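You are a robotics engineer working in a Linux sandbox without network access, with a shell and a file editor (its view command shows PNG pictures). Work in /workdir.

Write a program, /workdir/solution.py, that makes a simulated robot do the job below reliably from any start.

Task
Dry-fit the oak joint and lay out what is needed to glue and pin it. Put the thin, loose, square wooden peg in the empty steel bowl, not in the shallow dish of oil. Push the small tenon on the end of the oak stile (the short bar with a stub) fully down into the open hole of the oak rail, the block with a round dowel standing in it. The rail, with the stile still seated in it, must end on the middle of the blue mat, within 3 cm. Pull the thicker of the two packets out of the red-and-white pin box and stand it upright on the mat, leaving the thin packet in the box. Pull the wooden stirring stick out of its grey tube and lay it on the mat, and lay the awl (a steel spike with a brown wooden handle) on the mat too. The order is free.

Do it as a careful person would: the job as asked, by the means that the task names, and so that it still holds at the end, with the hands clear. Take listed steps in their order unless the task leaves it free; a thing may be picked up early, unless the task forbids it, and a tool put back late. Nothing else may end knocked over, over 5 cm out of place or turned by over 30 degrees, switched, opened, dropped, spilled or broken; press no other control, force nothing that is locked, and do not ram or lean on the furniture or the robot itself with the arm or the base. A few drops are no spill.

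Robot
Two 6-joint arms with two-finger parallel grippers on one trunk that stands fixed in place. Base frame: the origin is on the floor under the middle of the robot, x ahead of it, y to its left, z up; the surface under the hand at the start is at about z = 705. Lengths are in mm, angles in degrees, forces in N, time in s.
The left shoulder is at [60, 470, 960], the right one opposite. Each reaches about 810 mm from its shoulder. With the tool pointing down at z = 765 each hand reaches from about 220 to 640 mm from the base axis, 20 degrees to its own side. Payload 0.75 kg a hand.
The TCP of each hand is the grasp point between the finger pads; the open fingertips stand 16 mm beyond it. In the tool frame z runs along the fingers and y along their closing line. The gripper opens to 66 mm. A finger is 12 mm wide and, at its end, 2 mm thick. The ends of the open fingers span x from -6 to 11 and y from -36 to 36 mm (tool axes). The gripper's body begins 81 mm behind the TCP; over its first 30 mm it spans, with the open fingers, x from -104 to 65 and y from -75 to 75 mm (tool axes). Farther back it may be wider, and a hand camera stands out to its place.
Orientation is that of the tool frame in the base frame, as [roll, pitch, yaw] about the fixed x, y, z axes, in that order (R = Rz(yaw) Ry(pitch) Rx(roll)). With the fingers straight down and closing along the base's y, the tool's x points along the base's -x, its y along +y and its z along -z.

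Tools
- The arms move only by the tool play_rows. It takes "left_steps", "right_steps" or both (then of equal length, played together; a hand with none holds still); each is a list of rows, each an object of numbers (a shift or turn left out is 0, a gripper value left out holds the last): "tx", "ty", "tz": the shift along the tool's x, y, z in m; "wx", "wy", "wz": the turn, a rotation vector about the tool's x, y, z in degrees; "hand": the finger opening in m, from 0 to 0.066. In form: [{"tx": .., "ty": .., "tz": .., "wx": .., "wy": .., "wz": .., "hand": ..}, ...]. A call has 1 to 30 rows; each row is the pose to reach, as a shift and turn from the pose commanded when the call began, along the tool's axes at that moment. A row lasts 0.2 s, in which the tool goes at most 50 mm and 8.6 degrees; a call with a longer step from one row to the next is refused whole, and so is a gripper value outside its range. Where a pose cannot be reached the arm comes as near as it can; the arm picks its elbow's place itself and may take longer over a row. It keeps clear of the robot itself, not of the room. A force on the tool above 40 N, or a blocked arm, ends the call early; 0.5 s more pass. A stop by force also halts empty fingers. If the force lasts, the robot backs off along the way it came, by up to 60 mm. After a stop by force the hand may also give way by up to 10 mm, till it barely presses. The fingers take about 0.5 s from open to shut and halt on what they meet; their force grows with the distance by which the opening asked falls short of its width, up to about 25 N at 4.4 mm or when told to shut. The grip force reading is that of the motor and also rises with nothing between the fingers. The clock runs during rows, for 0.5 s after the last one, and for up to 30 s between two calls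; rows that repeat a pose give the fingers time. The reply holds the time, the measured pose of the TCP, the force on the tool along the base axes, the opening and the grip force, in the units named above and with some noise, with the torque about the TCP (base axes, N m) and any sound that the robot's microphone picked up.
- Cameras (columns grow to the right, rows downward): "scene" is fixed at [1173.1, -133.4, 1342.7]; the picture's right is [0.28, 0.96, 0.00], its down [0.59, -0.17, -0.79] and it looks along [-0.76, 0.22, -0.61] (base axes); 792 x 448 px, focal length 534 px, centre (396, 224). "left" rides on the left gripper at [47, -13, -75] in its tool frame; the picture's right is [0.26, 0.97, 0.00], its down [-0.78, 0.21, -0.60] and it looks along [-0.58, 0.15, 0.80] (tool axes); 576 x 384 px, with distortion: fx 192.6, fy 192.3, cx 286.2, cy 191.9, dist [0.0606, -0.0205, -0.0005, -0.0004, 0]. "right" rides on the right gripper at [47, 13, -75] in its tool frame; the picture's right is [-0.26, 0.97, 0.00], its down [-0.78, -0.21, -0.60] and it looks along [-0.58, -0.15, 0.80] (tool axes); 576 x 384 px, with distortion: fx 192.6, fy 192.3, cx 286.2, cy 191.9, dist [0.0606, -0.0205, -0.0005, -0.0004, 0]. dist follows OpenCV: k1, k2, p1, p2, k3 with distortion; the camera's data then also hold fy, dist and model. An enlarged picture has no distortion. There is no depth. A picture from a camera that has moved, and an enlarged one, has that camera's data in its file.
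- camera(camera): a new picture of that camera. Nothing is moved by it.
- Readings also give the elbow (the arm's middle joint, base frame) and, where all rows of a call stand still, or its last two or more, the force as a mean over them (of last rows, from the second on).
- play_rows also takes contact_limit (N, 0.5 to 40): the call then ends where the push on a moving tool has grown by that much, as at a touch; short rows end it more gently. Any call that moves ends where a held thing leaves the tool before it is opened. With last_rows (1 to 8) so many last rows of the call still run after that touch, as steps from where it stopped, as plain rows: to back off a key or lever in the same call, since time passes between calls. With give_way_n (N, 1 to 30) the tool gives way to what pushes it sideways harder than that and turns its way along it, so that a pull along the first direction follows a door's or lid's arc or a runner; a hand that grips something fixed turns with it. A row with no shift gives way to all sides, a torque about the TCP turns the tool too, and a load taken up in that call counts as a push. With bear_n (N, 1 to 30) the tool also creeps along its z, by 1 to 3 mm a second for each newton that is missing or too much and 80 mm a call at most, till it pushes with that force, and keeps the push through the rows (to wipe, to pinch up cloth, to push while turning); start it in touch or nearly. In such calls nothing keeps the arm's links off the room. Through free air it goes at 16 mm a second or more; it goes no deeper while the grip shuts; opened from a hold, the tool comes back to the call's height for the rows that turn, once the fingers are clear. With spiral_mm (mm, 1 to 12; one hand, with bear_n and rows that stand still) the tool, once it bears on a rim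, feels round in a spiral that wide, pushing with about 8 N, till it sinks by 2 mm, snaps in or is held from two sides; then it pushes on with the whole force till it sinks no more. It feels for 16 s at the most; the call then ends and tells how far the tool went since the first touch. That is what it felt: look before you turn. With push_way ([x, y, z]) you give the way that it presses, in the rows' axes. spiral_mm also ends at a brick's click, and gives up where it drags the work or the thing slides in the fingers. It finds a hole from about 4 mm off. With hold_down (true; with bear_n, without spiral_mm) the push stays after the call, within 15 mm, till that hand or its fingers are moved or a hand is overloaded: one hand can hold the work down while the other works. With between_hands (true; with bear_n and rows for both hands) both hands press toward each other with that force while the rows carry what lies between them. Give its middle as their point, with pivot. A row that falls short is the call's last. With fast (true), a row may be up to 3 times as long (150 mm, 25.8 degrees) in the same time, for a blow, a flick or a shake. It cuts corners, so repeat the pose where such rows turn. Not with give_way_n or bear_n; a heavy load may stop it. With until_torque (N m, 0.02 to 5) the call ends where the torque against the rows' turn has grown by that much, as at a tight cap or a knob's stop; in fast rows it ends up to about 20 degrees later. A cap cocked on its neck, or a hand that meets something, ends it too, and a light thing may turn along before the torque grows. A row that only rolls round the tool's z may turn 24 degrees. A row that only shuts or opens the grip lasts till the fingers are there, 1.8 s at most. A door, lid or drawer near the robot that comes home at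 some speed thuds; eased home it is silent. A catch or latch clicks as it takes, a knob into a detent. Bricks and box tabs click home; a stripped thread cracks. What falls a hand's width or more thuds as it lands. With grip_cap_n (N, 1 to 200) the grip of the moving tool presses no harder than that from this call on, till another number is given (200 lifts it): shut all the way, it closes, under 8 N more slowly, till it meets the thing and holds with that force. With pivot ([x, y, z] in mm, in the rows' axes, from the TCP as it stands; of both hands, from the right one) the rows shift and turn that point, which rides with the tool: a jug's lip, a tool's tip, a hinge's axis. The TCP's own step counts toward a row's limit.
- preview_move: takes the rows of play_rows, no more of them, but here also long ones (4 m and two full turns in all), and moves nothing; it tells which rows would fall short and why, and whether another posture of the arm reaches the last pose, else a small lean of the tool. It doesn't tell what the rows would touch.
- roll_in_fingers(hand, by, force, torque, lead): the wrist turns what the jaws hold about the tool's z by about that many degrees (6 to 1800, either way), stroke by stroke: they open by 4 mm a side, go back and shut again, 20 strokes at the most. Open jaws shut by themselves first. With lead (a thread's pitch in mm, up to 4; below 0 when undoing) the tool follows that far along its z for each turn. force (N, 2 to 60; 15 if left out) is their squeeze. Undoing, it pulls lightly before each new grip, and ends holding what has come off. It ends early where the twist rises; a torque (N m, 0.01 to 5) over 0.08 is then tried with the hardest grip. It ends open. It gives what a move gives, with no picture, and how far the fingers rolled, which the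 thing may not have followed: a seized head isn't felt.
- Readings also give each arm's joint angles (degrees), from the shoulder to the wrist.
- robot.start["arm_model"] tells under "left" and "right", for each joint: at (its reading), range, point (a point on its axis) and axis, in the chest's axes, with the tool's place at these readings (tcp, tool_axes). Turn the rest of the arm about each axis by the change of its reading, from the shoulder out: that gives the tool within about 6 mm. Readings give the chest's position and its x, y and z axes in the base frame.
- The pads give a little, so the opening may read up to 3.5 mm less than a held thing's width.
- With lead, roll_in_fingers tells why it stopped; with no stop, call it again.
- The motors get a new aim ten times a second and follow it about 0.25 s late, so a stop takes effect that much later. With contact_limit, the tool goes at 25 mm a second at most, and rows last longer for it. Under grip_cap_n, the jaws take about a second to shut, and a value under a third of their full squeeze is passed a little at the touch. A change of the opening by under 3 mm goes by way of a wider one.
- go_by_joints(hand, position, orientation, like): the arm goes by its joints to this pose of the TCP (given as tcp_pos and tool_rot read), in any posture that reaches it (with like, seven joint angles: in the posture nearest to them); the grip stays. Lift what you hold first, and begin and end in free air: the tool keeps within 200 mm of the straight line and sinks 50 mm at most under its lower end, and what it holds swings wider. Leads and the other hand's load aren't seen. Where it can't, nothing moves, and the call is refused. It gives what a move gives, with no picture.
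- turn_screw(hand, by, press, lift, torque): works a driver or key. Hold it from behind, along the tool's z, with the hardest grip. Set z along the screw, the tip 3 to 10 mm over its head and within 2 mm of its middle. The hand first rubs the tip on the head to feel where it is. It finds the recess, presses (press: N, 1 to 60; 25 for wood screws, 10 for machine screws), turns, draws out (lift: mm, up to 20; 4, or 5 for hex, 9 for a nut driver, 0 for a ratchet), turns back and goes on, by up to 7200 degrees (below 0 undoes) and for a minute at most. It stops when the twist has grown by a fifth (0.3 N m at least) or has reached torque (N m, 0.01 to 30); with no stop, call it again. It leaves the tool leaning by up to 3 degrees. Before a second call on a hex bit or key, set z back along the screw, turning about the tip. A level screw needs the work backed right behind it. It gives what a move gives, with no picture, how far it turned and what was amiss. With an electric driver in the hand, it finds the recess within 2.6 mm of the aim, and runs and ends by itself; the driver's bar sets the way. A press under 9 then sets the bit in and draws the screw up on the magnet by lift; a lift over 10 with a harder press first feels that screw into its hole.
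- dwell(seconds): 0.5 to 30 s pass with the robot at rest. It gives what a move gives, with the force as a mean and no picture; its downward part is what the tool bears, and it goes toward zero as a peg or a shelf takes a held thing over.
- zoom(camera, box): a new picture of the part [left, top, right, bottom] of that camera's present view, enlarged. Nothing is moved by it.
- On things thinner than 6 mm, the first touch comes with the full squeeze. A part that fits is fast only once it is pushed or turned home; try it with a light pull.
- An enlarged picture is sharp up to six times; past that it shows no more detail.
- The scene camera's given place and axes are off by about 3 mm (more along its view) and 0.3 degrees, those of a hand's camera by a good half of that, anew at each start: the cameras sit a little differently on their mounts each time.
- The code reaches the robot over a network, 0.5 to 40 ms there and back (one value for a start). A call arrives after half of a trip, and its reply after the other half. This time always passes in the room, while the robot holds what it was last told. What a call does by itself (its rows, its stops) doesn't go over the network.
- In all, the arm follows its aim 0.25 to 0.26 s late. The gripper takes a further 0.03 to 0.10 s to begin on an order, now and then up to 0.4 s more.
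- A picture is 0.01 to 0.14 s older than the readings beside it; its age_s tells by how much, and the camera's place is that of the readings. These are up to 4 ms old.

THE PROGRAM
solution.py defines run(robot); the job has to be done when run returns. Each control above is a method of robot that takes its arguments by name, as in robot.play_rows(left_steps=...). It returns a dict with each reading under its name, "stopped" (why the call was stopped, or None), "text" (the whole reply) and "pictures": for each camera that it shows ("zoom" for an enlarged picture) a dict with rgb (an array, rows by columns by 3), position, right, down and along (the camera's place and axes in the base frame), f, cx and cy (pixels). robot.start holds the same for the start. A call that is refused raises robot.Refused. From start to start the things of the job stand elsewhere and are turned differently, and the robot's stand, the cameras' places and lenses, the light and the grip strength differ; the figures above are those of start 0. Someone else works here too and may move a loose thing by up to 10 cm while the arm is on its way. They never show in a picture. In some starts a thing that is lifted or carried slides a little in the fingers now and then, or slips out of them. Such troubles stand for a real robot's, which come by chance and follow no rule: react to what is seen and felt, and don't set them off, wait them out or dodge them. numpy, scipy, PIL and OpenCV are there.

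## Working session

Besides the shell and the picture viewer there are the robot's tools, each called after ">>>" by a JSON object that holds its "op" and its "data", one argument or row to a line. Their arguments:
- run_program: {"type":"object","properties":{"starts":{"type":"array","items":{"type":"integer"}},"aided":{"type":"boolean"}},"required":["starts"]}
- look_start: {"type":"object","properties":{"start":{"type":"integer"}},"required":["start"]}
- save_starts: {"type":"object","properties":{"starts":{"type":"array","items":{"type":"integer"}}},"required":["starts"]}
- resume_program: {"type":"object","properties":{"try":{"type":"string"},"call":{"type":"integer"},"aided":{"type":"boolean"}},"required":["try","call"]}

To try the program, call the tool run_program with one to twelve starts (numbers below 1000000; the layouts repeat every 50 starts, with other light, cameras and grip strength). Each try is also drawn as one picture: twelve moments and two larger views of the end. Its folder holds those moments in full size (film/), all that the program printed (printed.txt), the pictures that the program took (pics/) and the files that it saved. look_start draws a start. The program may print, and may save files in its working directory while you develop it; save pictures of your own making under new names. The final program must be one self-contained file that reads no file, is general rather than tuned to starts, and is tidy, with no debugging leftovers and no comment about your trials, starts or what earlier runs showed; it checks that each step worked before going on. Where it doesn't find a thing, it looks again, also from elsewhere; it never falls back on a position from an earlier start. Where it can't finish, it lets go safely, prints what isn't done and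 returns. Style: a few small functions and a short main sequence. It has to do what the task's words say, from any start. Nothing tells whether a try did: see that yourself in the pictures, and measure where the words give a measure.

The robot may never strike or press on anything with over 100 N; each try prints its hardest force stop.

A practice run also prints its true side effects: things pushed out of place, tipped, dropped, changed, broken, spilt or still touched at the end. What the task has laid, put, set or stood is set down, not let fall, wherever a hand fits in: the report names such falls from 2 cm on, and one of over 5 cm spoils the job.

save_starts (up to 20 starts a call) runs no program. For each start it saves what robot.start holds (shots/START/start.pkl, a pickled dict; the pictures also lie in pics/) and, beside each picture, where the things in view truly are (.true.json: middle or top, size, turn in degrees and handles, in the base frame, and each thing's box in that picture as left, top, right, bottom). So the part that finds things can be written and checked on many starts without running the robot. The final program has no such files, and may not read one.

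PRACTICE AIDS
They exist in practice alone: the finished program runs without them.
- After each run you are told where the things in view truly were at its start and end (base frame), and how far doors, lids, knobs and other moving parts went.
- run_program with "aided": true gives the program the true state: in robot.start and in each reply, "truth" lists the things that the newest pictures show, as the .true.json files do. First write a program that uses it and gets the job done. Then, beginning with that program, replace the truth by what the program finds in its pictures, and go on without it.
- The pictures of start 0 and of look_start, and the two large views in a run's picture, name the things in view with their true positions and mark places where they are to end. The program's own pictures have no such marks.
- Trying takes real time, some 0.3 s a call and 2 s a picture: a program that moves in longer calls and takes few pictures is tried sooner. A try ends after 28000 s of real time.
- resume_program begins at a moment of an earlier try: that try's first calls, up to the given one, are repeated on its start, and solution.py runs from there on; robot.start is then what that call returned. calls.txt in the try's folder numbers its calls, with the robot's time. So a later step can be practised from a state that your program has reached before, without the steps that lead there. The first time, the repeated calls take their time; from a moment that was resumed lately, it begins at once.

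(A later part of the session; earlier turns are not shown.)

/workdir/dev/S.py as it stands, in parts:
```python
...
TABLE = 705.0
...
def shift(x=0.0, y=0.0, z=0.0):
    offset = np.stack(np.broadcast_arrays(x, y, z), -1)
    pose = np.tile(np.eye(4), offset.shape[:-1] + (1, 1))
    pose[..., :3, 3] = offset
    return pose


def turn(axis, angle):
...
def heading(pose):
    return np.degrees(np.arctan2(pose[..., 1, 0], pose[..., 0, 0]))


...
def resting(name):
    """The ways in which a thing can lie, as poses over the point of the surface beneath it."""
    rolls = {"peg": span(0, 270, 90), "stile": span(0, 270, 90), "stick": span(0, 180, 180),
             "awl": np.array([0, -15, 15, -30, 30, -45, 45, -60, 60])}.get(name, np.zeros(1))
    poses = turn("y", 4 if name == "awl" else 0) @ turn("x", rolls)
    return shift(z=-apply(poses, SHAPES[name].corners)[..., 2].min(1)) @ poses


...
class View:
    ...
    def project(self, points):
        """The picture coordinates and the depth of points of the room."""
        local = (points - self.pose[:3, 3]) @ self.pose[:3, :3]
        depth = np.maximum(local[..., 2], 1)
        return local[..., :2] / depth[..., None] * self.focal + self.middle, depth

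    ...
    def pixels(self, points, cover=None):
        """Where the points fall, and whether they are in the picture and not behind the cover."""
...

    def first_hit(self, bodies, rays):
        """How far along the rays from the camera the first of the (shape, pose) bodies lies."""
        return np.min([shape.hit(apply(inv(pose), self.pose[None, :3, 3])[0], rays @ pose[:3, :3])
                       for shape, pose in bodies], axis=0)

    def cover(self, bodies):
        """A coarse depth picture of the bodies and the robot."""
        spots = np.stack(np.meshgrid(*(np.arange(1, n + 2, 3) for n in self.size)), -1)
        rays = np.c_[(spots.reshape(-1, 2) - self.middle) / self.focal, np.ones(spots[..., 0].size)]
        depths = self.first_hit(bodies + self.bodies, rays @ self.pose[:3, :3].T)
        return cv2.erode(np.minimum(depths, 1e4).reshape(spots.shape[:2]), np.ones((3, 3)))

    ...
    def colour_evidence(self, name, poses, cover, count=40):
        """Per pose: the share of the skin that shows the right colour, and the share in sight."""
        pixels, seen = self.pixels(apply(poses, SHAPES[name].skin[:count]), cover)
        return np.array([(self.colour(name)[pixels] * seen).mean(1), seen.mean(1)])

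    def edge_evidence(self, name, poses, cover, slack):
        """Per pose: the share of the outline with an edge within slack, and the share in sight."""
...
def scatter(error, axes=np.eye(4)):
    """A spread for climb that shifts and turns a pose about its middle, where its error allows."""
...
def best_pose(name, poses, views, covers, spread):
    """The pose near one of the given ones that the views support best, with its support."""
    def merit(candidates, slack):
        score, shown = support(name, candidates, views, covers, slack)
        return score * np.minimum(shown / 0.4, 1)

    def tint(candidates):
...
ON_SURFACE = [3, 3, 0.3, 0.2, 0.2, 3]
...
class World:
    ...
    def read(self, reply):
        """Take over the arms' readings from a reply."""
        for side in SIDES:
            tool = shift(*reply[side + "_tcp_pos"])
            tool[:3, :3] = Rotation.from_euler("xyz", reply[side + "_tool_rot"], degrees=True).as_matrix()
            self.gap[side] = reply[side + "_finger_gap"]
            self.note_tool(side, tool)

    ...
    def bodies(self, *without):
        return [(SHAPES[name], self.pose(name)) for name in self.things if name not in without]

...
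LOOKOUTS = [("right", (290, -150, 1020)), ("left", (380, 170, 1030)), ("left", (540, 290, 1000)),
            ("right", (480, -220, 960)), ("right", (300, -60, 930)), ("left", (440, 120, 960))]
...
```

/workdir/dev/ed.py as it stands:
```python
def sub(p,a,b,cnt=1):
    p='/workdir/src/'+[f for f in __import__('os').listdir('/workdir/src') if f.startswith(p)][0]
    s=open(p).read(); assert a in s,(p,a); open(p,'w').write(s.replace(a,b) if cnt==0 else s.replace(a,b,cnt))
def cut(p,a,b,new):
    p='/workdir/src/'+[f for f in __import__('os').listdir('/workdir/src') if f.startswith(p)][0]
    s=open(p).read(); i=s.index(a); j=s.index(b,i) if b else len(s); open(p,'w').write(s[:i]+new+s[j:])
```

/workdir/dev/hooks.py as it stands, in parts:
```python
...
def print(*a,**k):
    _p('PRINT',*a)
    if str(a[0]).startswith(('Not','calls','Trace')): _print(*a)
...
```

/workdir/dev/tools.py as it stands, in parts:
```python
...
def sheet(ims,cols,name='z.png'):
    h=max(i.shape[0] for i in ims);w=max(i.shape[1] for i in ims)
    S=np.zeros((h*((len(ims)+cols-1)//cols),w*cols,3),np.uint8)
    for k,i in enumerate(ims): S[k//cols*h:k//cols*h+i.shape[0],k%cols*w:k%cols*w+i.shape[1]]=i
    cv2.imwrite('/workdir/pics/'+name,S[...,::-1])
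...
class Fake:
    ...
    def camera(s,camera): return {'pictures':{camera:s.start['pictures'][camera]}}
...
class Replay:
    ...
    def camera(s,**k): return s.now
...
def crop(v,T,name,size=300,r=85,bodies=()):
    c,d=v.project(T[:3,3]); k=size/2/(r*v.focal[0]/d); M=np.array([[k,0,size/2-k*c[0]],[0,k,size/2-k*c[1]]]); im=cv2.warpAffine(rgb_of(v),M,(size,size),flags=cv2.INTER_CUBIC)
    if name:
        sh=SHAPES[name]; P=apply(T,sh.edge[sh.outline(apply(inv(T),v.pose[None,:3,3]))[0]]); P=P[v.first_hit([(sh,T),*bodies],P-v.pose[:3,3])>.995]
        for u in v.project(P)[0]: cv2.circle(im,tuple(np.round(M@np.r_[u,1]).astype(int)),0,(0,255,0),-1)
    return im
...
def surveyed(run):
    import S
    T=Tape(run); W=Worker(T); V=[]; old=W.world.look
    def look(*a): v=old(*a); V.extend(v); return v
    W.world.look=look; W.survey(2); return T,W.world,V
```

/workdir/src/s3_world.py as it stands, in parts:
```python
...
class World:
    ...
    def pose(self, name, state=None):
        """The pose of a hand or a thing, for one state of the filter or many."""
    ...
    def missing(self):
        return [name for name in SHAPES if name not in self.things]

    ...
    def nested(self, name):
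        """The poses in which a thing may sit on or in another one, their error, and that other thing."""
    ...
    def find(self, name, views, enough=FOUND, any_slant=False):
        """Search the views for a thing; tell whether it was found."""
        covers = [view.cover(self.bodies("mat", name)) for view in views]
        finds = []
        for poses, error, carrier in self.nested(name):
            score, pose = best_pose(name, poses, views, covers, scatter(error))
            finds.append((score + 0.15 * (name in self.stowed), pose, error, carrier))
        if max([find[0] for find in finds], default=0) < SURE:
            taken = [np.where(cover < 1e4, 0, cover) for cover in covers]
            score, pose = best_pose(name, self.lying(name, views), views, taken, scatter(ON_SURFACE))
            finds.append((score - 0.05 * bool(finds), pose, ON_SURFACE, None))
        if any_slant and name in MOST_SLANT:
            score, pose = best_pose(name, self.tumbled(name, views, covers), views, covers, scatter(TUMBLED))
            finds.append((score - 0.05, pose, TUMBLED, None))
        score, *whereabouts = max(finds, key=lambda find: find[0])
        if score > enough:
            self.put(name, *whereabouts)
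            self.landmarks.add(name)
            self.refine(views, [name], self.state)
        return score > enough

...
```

View /workdir/pics/z.png

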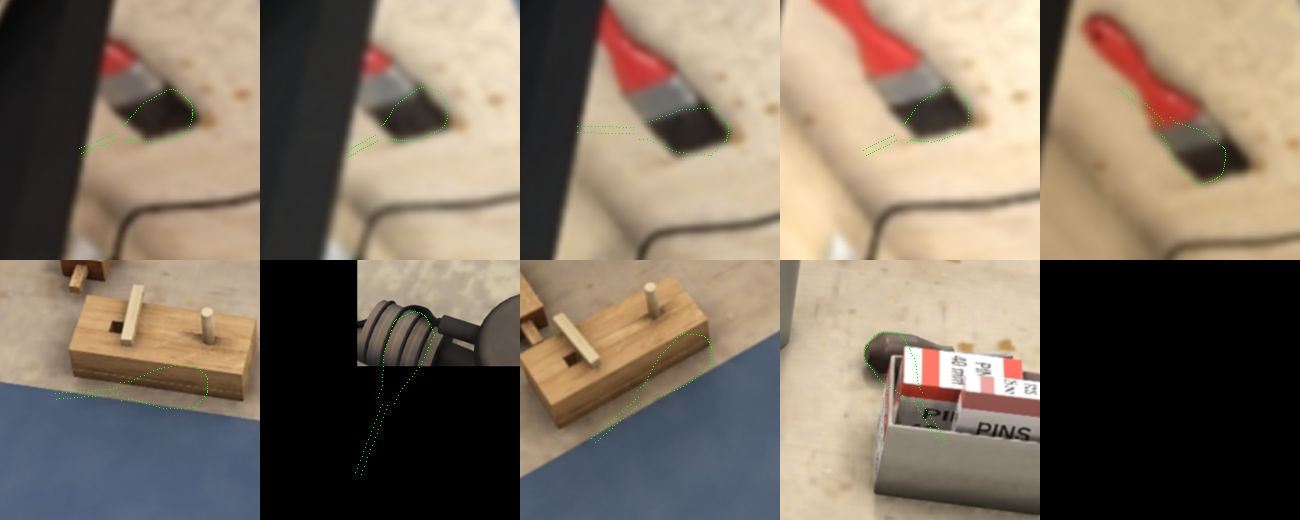

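```bash
cd /workdir/dev; export OMP_NUM_THREADS=1 OPENBLAS_NUM_THREADS=1; cat > e_tmp.py <<'E'
from ed import *
sub('s2','''        return score * np.minimum(shown / 0.4, 1)
''','''        detail = np.max([view.detail(candidates[:, :3, 3]) for view in views], axis=0)
        return score * np.minimum(shown / 0.4, 1) * np.clip(detail / 0.6, 0.5, 1)
''')
sub('s2','''    def first_hit(self''','''    def detail(self, points):
        """The pixels to a millimetre at the points, none outside the picture."""
        return self.pixels(points)[1] * self.focal[0] / self.project(points)[1]

    def first_hit(self''')
sub('s3','''        finds = []
        for poses, error, carrier in self.nested(name):''','''        finds, enough = [], enough + 0.07 * (name == "awl")  # the shadow beside a block looks much like its handle
        for poses, error, carrier in self.nested(name):''')
E
python3 e_tmp.py; python3 -c "import tools"; cat > t6.py <<'E'
from tools import *
import sys,S
S.LOOKOUTS[2:]=[]
for run in sys.argv[1:]:
    t=time.time(); b0=S.best_pose; lg=[]
    def bp(n,*a):
        r=b0(n,*a); lg.append((n,r[0])); return r
    S.best_pose=bp; T,w,V=surveyed(run); S.best_pose=b0
    off=(w.pose('mat')-T.truth['mat'])[:3,3]
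    bad={n:(w.pose(n)-T.truth[n])[:3,3]-off for n in w.things if n in T.truth}
    print(run,'missing',w.missing(),{n:e.round().tolist() for n,e in bad.items() if norm(e)>3.5},'awl',[round(float(s),2) for n,s in lg if n=='awl'],'box',[round(float(s),2) for n,s in lg if n=='box'],{n:w.carrier(n) for n in('packet','stick','peg') if not w.carrier(n)},f'{time.time()-t:.0f}s',flush=True)
E
timeout 570 python3 t6.py 025_start117 018_start66 019_start61 021_start75 024_start63 016_start59 019_start69 016_start51 025_start132 021_start79 024_start108 > /tmp/b.txt 2>&1 & sleep 2; timeout 570 python3 t6.py 019_start62 019_start70 024_start65 021_start78 025_start135 025_start116 024_start68 019_start64 016_start56 018_start67 019_start72 > /tmp/c.txt 2>&1; wait; cat /tmp/b.txt /tmp/c.txt
```

```text
025_start117 missing ['awl'] {} awl [0.59, 0.6, 0.54, 0.34] box [0.72] {} 52s
018_start66 missing [] {} awl [0.75] box [0.71] {} 37s
019_start61 missing [] {} awl [0.62, 0.62, 0.85, 0.4] box [0.75] {} 49s
021_start75 missing [] {'stick': [-0.0, 4.0, 0.0]} awl [0.74] box [0.71] {} 42s
019_start62 missing [] {'awl': [-0.0, 4.0, -1.0], 'peg': [-0.0, 8.0, -40.0], 'rail': [-1.0, -30.0, -0.0]} awl [0.76] box [0.71] {'peg': None} 63s
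019_start70 missing [] {} awl [0.75] box [0.68] {} 44s
024_start65 missing [] {} awl [0.77] box [0.66] {} 38s
021_start78 missing [] {'stick': [-3.0, -1.0, -2.0]} awl [0.75] box [0.69] {} 39s
025_start135 missing [] {'awl': [-2.0, 3.0, -1.0]} awl [0.75] box [0.71] {} 36s
```

```bash
cd /workdir/dev; export OMP_NUM_THREADS=1 OPENBLAS_NUM_THREADS=1; pgrep -af python | head; free -g | head -2; cat > t7.py <<'E'
from tools import *
import S
S.LOOKOUTS[2:]=[]
T,w,V=surveyed('025_start117'); n='awl'
Tr=T.truth['awl']; off=(w.pose('mat')-T.truth['mat'])[:3,3]
P=shift(*(Tr[:2,3]+off[:2]),TABLE)@turn('z',heading(Tr))@resting('awl')[0]
for k in (4,8):
    views=V[:k]; cov=[v.cover(w.bodies('mat',n)) for v in views]; taken=[np.where(c<1e4,0,c) for c in cov]
    for C in (cov,taken):
        s,p=best_pose(n,P[None],views,C,scatter(ON_SURFACE))
        print(k,round(s,2),p[:3,3]-P[:3,3],[(v.camera[0],round(v.focal[0]),v.colour_evidence(n,p[None],c)[:,0].round(2).tolist(),[v.edge_evidence(n,p[None],c,sl)[:,0].round(2).tolist() for sl in(1,2.5)]) for v,c in zip(views,C) if v.edge_evidence(n,p[None],c,1)[1,0]>.03])
sheet([crop(V[3],p,n,600,80),crop(V[3],p,None,600,80)],2)
E
(timeout 200 python3 -X faulthandler -c "
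import faulthandler,sys; faulthandler.dump_traceback_later(120,exit=True); sys.argv=['t6.py','024_start63']; exec(open('t6.py').read())" > /tmp/b.txt 2>&1 &) ; sleep 2; timeout 200 python3 t7.py; sleep 15; cat /tmp/b.txt
```

```text
               total        used        free      shared  buff/cache   available
Mem:               3           0           3           0           0           3
4 0.63 [-3.9  1.   0. ] [('s', 1400, [0.73, 1.0], [[0.82, 1.0], [0.73, 1.0]])]
4 0.6 [-3.9  1.1  0. ] [('s', 1400, [0.53, 0.8], [[0.74, 0.88], [0.71, 0.88]])]
8 0.59 [-3.8  1.6  0. ] [('s', 1400, [0.77, 1.0], [[0.79, 1.0], [0.77, 1.0]]), ('l', 193, [0.26, 0.28], [[0.33, 0.6], [0.33, 0.6]])]
8 0.57 [-3.7  1.5  0. ] [('s', 1400, [0.6, 0.8], [[0.69, 0.89], [0.72, 0.89]]), ('l', 193, [0.24, 0.25], [[0.33, 0.6], [0.33, 0.6]])]
024_start63 missing [] {'stick': [-4.0, 2.0, -0.0]} awl [0.5, 0.43, 0.78, 0.63] box [0.7] {} 44s
```

View /workdir/pics/z.png

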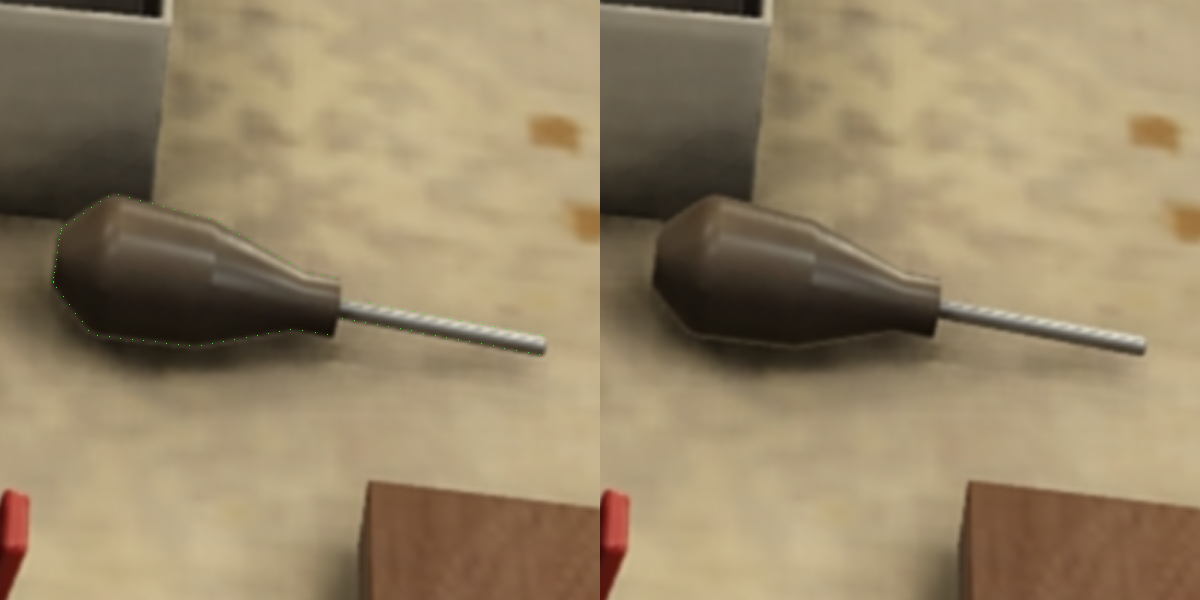

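```bash
cd /workdir; ls; ls dev src; wc -l src/*.py; grep -n "BROWN" src/*.py
```

```text
dev
pics
runs
shots
solution.py
src
start0
summ.py
summ2.py
dev:
S.py
a1.py
a2.py
a3.py
a4.py
a5.py
a6.py
a7.py
b1.py
b2.py
b3.py
c1.py
c2.py
c3.py
c4.py
c5.py
c6.py
c7.py
c8.py
col.py
common.py
d1.py
d10.py
d11.py
d12.py
d13.py
d14.py
d15.py
d16.py
d17.py
d18.py
d19.py
d2.py
d20.py
d21.py
d22.py
d23.py
d24.py
d25.py
d26.py
d27.py
d28.py
d29.py
d3.py
d30.py
d31.py
d32.py
d33.py
d34.py
d4.py
d5.py
d6.py
d7.py
d8.py
d9.py
e1.py
e1p.py
e1q.py
e_tmp.py
ed.py
fr.py
g1.py
health.py
hooks.py
lg.py
lgx.sh
mk.py
p1.py
p2.py
p3.py
p4.py
pl.sh
plib.py
resume.py
sh.py
slip.py
src_bak1
src_bak2
src_bak3
src_bak4
src_bak5
src_bak6
sumplan.py
t1.py
t2.py
t3.py
t4.py
t5.py
t6.py
t7.py
t_bare.py
t_cache.py
t_pack.py
t_plan.py
t_slide.py
tools.py
top.py
vis0.py

src:
s1_geometry.py
s2_vision.py
s3_world.py
s4_motion.py
s5_plan.py
s6_task.py
  254 src/s1_geometry.py
  215 src/s2_vision.py
  418 src/s3_world.py
  176 src/s4_motion.py
  249 src/s5_plan.py
  290 src/s6_task.py
 1602 total
src/s2_vision.py:13:BROWN = [(-1.5, -0.06, 0.0), (-0.25, 0.24, 0.1)]
src/s2_vision.py:18:           "stick": [PALE, SHADED_PALE], "awl": [BROWN], "peg": [PALE, SHADED_PALE], "bench": [BENCH]}
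```

```bash
cd /workdir; cat src/s1*.py
```

```text
"""Dry-fit the oak joint and lay out the pin packet, the stirring stick and the awl.

The things are found by matching their shapes to the camera pictures. One Kalman filter
holds their poses together with the errors of the arms and cameras, so that every look
also calibrates the robot. Grips, set-down places and paths are chosen by reach and
clearance. Lengths are in mm, angles in degrees, poses are 4 x 4 matrices in the base frame.
"""
from contextlib import suppress
from functools import lru_cache
from itertools import product

import cv2
import numpy as np
from numpy.linalg import inv, norm
from scipy.spatial import ConvexHull, cKDTree
from scipy.spatial.transform import Rotation

TABLE = 705.0
SIDES = ("left", "right")


class Setback(Exception):
    """A step did not work out; the thing has to be looked for and tried again."""


# ---------------------------------------------------------------- poses

def shift(x=0.0, y=0.0, z=0.0):
    offset = np.stack(np.broadcast_arrays(x, y, z), -1)
    pose = np.tile(np.eye(4), offset.shape[:-1] + (1, 1))
    pose[..., :3, 3] = offset
    return pose


def turn(axis, angle):
    i, j = {"x": (1, 2), "y": (2, 0), "z": (0, 1)}[axis]
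    angle = np.radians(angle)
    pose = np.tile(np.eye(4), np.shape(angle) + (1, 1))
    pose[..., i, i] = pose[..., j, j] = np.cos(angle)
    pose[..., j, i], pose[..., i, j] = np.sin(angle), -np.sin(angle)
    return pose


def twist(six):
    """The pose given by a shift and a rotation vector."""
    six = np.asarray(six, float)
    pose = shift(*np.moveaxis(six[..., :3], -1, 0))
    pose[..., :3, :3] = Rotation.from_rotvec(six[..., 3:], degrees=True).as_matrix()
    return pose


def between(a, b):
    """The shift and rotation vector, in the axes of pose a, that lead to pose b."""
    step = inv(a) @ b
    spin = Rotation.from_matrix(step[..., :3, :3]).as_rotvec(degrees=True)
    return np.concatenate([step[..., :3, 3], spin], -1)


def apply(pose, points):
    return points @ np.swapaxes(pose[..., :3, :3], -1, -2) + pose[..., None, :3, 3]


def chain(*groups):
    """All products of one pose out of each group."""
    poses = np.eye(4)[None]
    for group in groups:
        poses = (poses[:, None] @ np.reshape(group, (1, -1, 4, 4))).reshape(-1, 4, 4)
    return poses


def span(low, high, step):
    return np.arange(low, high + step / 2, step)


def grid(xs, ys, zs=0.0):
    return shift(*np.meshgrid(xs, ys, zs)).reshape(-1, 4, 4)


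def heading(pose):
    return np.degrees(np.arctan2(pose[..., 1, 0], pose[..., 0, 0]))


# ---------------------------------------------------------------- shapes

def block(length, width, height, at=(0, 0, 0)):
    signs = np.array([[x, y, z] for x in (-1, 1) for y in (-1, 1) for z in (-1, 1)])
    return signs * [length, width, height] / 2 + at


def lathe(profile, axis="z", at=(0, 0, 0), sides=24):
    """The corners of a round body; the profile lists (place on the axis, radius)."""
    angles = np.arange(sides) * 2 * np.pi / sides
    points = np.array([[r * np.cos(a), r * np.sin(a), h] for h, r in profile for a in angles])
    return (points if axis == "z" else points[:, [2, 0, 1]]) + at


class Shape:
    """A union of convex parts, with points along its edges and on its skin."""

    def __init__(self, *parts, spacing=4.0, open_top=False):
        self.open_top, self.corners, self.planes = open_top, np.vstack(parts), []
        self.centre = (self.corners.min(0) + self.corners.max(0)) / 2
        self.radius = norm(self.corners - self.centre, axis=1).max()
        edges, skin, rng = [], [], np.random.default_rng(0)
        for points in parts:
            hull = ConvexHull(points)
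            self.planes.append(np.unique(hull.equations.round(4), axis=0))
            for i, (face, normal) in enumerate(zip(points[hull.simplices], hull.equations[:, :3])):
                area = norm(np.cross(face[1] - face[0], face[2] - face[0])) / 2
                if not (open_top and abs(normal[2]) > 0.99 and face[0, 2] > 0):
                    skin.append(rng.dirichlet([1, 1, 1], int(area / spacing ** 2 + rng.random())) @ face)
                for k, j in enumerate(hull.neighbors[i]):
                    (a, b), other = np.delete(face, k, 0), hull.equations[j, :3]
                    count = round(norm(b - a) / spacing)
                    if j > i and normal @ other < 0.9999:
                        edges += [np.r_[a + (b - a) * (n + 0.5) / count, (b - a) / norm(b - a), normal, other]
                                  for n in range(count)]
        self.edge, self.along, *self.normals = np.split(np.array(edges), 4, axis=1)
        self.skin = rng.permutation(np.vstack(skin))
        self.points = np.vstack([self.corners, self.edge, self.skin])

    def outline(self, eyes):
        """For each eye (in the shape's axes), which edge points lie on a contour or a sharp edge."""
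        one, two = (eyes @ n.T > (self.edge * n).sum(1) for n in self.normals)
        return (one != two) | (one & ((self.normals[0] * self.normals[1]).sum(1) < 0.5))

    def hit(self, eye, rays):
        """How many ray lengths from the eye each ray meets the shape, or infinity."""
        found = np.full(len(rays), np.inf)
        aside = norm(np.cross(self.centre - eye, rays), axis=1) / norm(rays, axis=1)
        near = np.flatnonzero(aside < self.radius)
        for planes in self.planes:
            rate = rays[near] @ planes[:, :3].T
            reach = -(planes[:, :3] @ eye + planes[:, 3] + 0.2) / np.where(rate == 0, 1e-9, rate)
            entries = np.where(rate < 0, reach, -np.inf)
            first, last = entries.max(1), np.where(rate < 0, np.inf, reach).min(1)
            meets = (first > 0) & (first < last)
            if self.open_top:
                first = np.where(planes[entries.argmax(1), 2] > 0.99, last, first)
            found[near] = np.minimum(found[near], np.where(meets, first, np.inf))
        return found

    def distance(self, points):
        """The least distance of the points from the shape, negative inside, at most 30."""
        box = (points > self.corners.min(0) - 30) & (points < self.corners.max(0) + 30)
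        points = points[box.all(1)]
        return min((points @ p[:, :3].T + p[:, 3]).max(1).min(initial=30) for p in self.planes)


class Awl(Shape):
    """A brown handle, a ferrule and a spike; of the steel, only the lengthwise edges stand out in a picture."""

    def __init__(self):
        super().__init__(lathe([(-65, 7.4), (-53, 18.8), (-25.5, 16.8), (0, 7.5)], "x"),
                         lathe([(0, 7.5), (10, 7.5)], "x"), lathe([(10, 2.5), (65, 2.5)], "x", sides=8), spacing=3)
        clear = (self.edge[:, 0] < -1) | (abs(self.along[:, 0]) > 0.1)
        self.edge, self.along, *self.normals = (part[clear] for part in (self.edge, self.along, *self.normals))
        self.skin = self.skin[self.skin[:, 0] < 0]


SHAPES = {
    "mat": Shape(block(320, 200, 4), spacing=10),
    "rail": Shape(block(150, 60, 40), block(12, 12, 0.02, (-40, 0, 20)),
                  lathe([(20, 5), (66, 5)], at=(40, 0, 0), sides=10), spacing=3),
    "stile": Shape(block(90, 40, 30, (-12.5, 0, 0)), block(25, 10, 10, (45, 0, 0)), spacing=3),
    "bowl": Shape(lathe([(-23, 25), (-13, 43), (0, 52.5), (23, 60)], sides=36), spacing=5, open_top=True),
    "box": Shape(block(130, 85, 75), block(124, 79, 0.02, (0, 0, 37.5)), open_top=True),
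    "thin packet": Shape(block(70, 20, 108)),
    "packet": Shape(block(90, 44, 86)),
    "tube": Shape(lathe([(-55, 24), (55, 24)]), lathe([(54.98, 21), (55, 21)]), open_top=True),
    "stick": Shape(block(200, 16, 6)),
    "awl": Awl(),
    "peg": Shape(block(60, 10, 10), spacing=2),
}
BEAM, BEAM_POSE = Shape(block(120, 1200, 40), spacing=12), shift(110, 0, 813)
LINK = Shape(block(340, 70, 70, (150, 0, 0)), spacing=50)
FINGER_EDGE = np.array([[14.1, 51.1, -15], [9.1, 32.8, 15.8], [-0.9, 32.6, 15.8], [-11.6, 35.4, -15]])
BALANCE = {"peg": 0, "rail": 0, "stile": -12, "packet": 0, "stick": 0, "awl": -35}
MORTISE = shift(-40, 0, 20)
TENON_LENGTH, TENON_TIP = 25.0, 57.5
SEATS = chain(MORTISE, turn("z", span(0, 270, 90)), shift(z=TENON_TIP - TENON_LENGTH), turn("y", 90))


@lru_cache(maxsize=None)
def hand_shape(gap, stroke=0):
    """The gripper in the tool's axes, with the fingers that far apart and the room they sweep in a stroke."""
    sections = [(17, -3, 11, 2), (-45, -26, 28, 28), (-68, -24, 24, 28)]
    fingers = [np.array([[x, side * (gap / 2 + y), z] for z, left, right, thick in sections
                         for x in (left, right) for y in (-stroke / 2, thick)]) for side in (-1, 1)]
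    return Shape(*fingers, block(66, 150, 36, (0, 0, -84)), block(44, 44, 26, (50, 0, -77)),
                 block(76, 46, 50, (-68, 0, -104)), block(70, 70, 130, (0, 0, -165)), spacing=50)


def resting(name):
    """The ways in which a thing can lie, as poses over the point of the surface beneath it."""
    rolls = {"peg": span(0, 270, 90), "stile": span(0, 270, 90), "stick": span(0, 180, 180),
             "awl": np.array([0, -15, 15, -30, 30, -45, 45, -60, 60])}.get(name, np.zeros(1))
    poses = turn("y", 4 if name == "awl" else 0) @ turn("x", rolls)
    return shift(z=-apply(poses, SHAPES[name].corners)[..., 2].min(1)) @ poses


# ---------------------------------------------------------------- arm kinematics

UPPER_ARM, FOREARM, HAND_LENGTH, ELBOW_OFFSET = 305.9, 300.0, 199.7, 11.31
JOINT_LOW = np.array([-170, -95, 24, -168, 10, -168])
JOINT_HIGH = np.array([170, 68.5, 170, 168, 120, 168])
JOINT_STOP = np.array([174, 69.9, 177, 174, 125, 174])


def shoulder(side):
    return np.array([60, 470 if side == "left" else -470, 960])


def links(side, joints):
    """The poses of the upper arm, the forearm and the tool."""
    q, sign = np.moveaxis(joints, -1, 0), -1 if side == "left" else 1
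    upper = shift(*shoulder(side)) @ turn("z", sign * q[0]) @ turn("y", q[1] + ELBOW_OFFSET - 90)
    fore = upper @ shift(UPPER_ARM) @ turn("y", q[2] - ELBOW_OFFSET)
    wrist = fore @ shift(FOREARM) @ turn("x", sign * q[3]) @ turn("y", q[4]) @ turn("x", sign * q[5])
    return upper, fore, wrist @ shift(HAND_LENGTH) @ turn("y", 90)


def forward(side, joints):
    return links(side, joints)[2]


def backward(side, poses):
    """The joint angles, elbow up and wrist bent forward, that give the tool poses."""
    sign = -1 if side == "left" else 1
    x, y, z = np.moveaxis(poses[..., :3, 3] - HAND_LENGTH * poses[..., :3, 2] - shoulder(side), -1, 0)
    far, swing = np.sqrt(x * x + y * y + z * z), np.degrees(np.arctan2(y, x))

    def corner(a, b, opposite):
        return np.degrees(np.arccos(np.clip((a * a + b * b - opposite ** 2) / (2 * a * b), -1, 1)))

    bend = 180 - corner(UPPER_ARM, FOREARM, far)
    dip = np.degrees(np.arctan2(-z, np.hypot(x, y))) - corner(UPPER_ARM, far, FOREARM)
    m = turn("y", -dip - bend) @ turn("z", -swing) @ poses @ turn("y", -90)
    wrist = np.degrees([np.arctan2(m[..., 1, 0], -m[..., 2, 0]), np.arccos(np.clip(m[..., 0, 0], -1, 1)),
                        np.arctan2(m[..., 0, 1], m[..., 0, 2])])
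    return np.stack([sign * swing, dip + 90 - ELBOW_OFFSET, bend + ELBOW_OFFSET,
                     sign * wrist[0], wrist[1], sign * wrist[2]], -1)


def leeway(joints):
    """The degrees left to the nearest joint limit, negative beyond it."""
    return np.minimum(joints - JOINT_LOW, JOINT_HIGH - joints).min(-1)


def tool_pose(point, yaw=0.0, lean=0.0):
    """Fingers down, their tips swung out by lean toward the direction yaw."""
    return shift(*point) @ turn("z", yaw) @ turn("y", 180 - lean)
```

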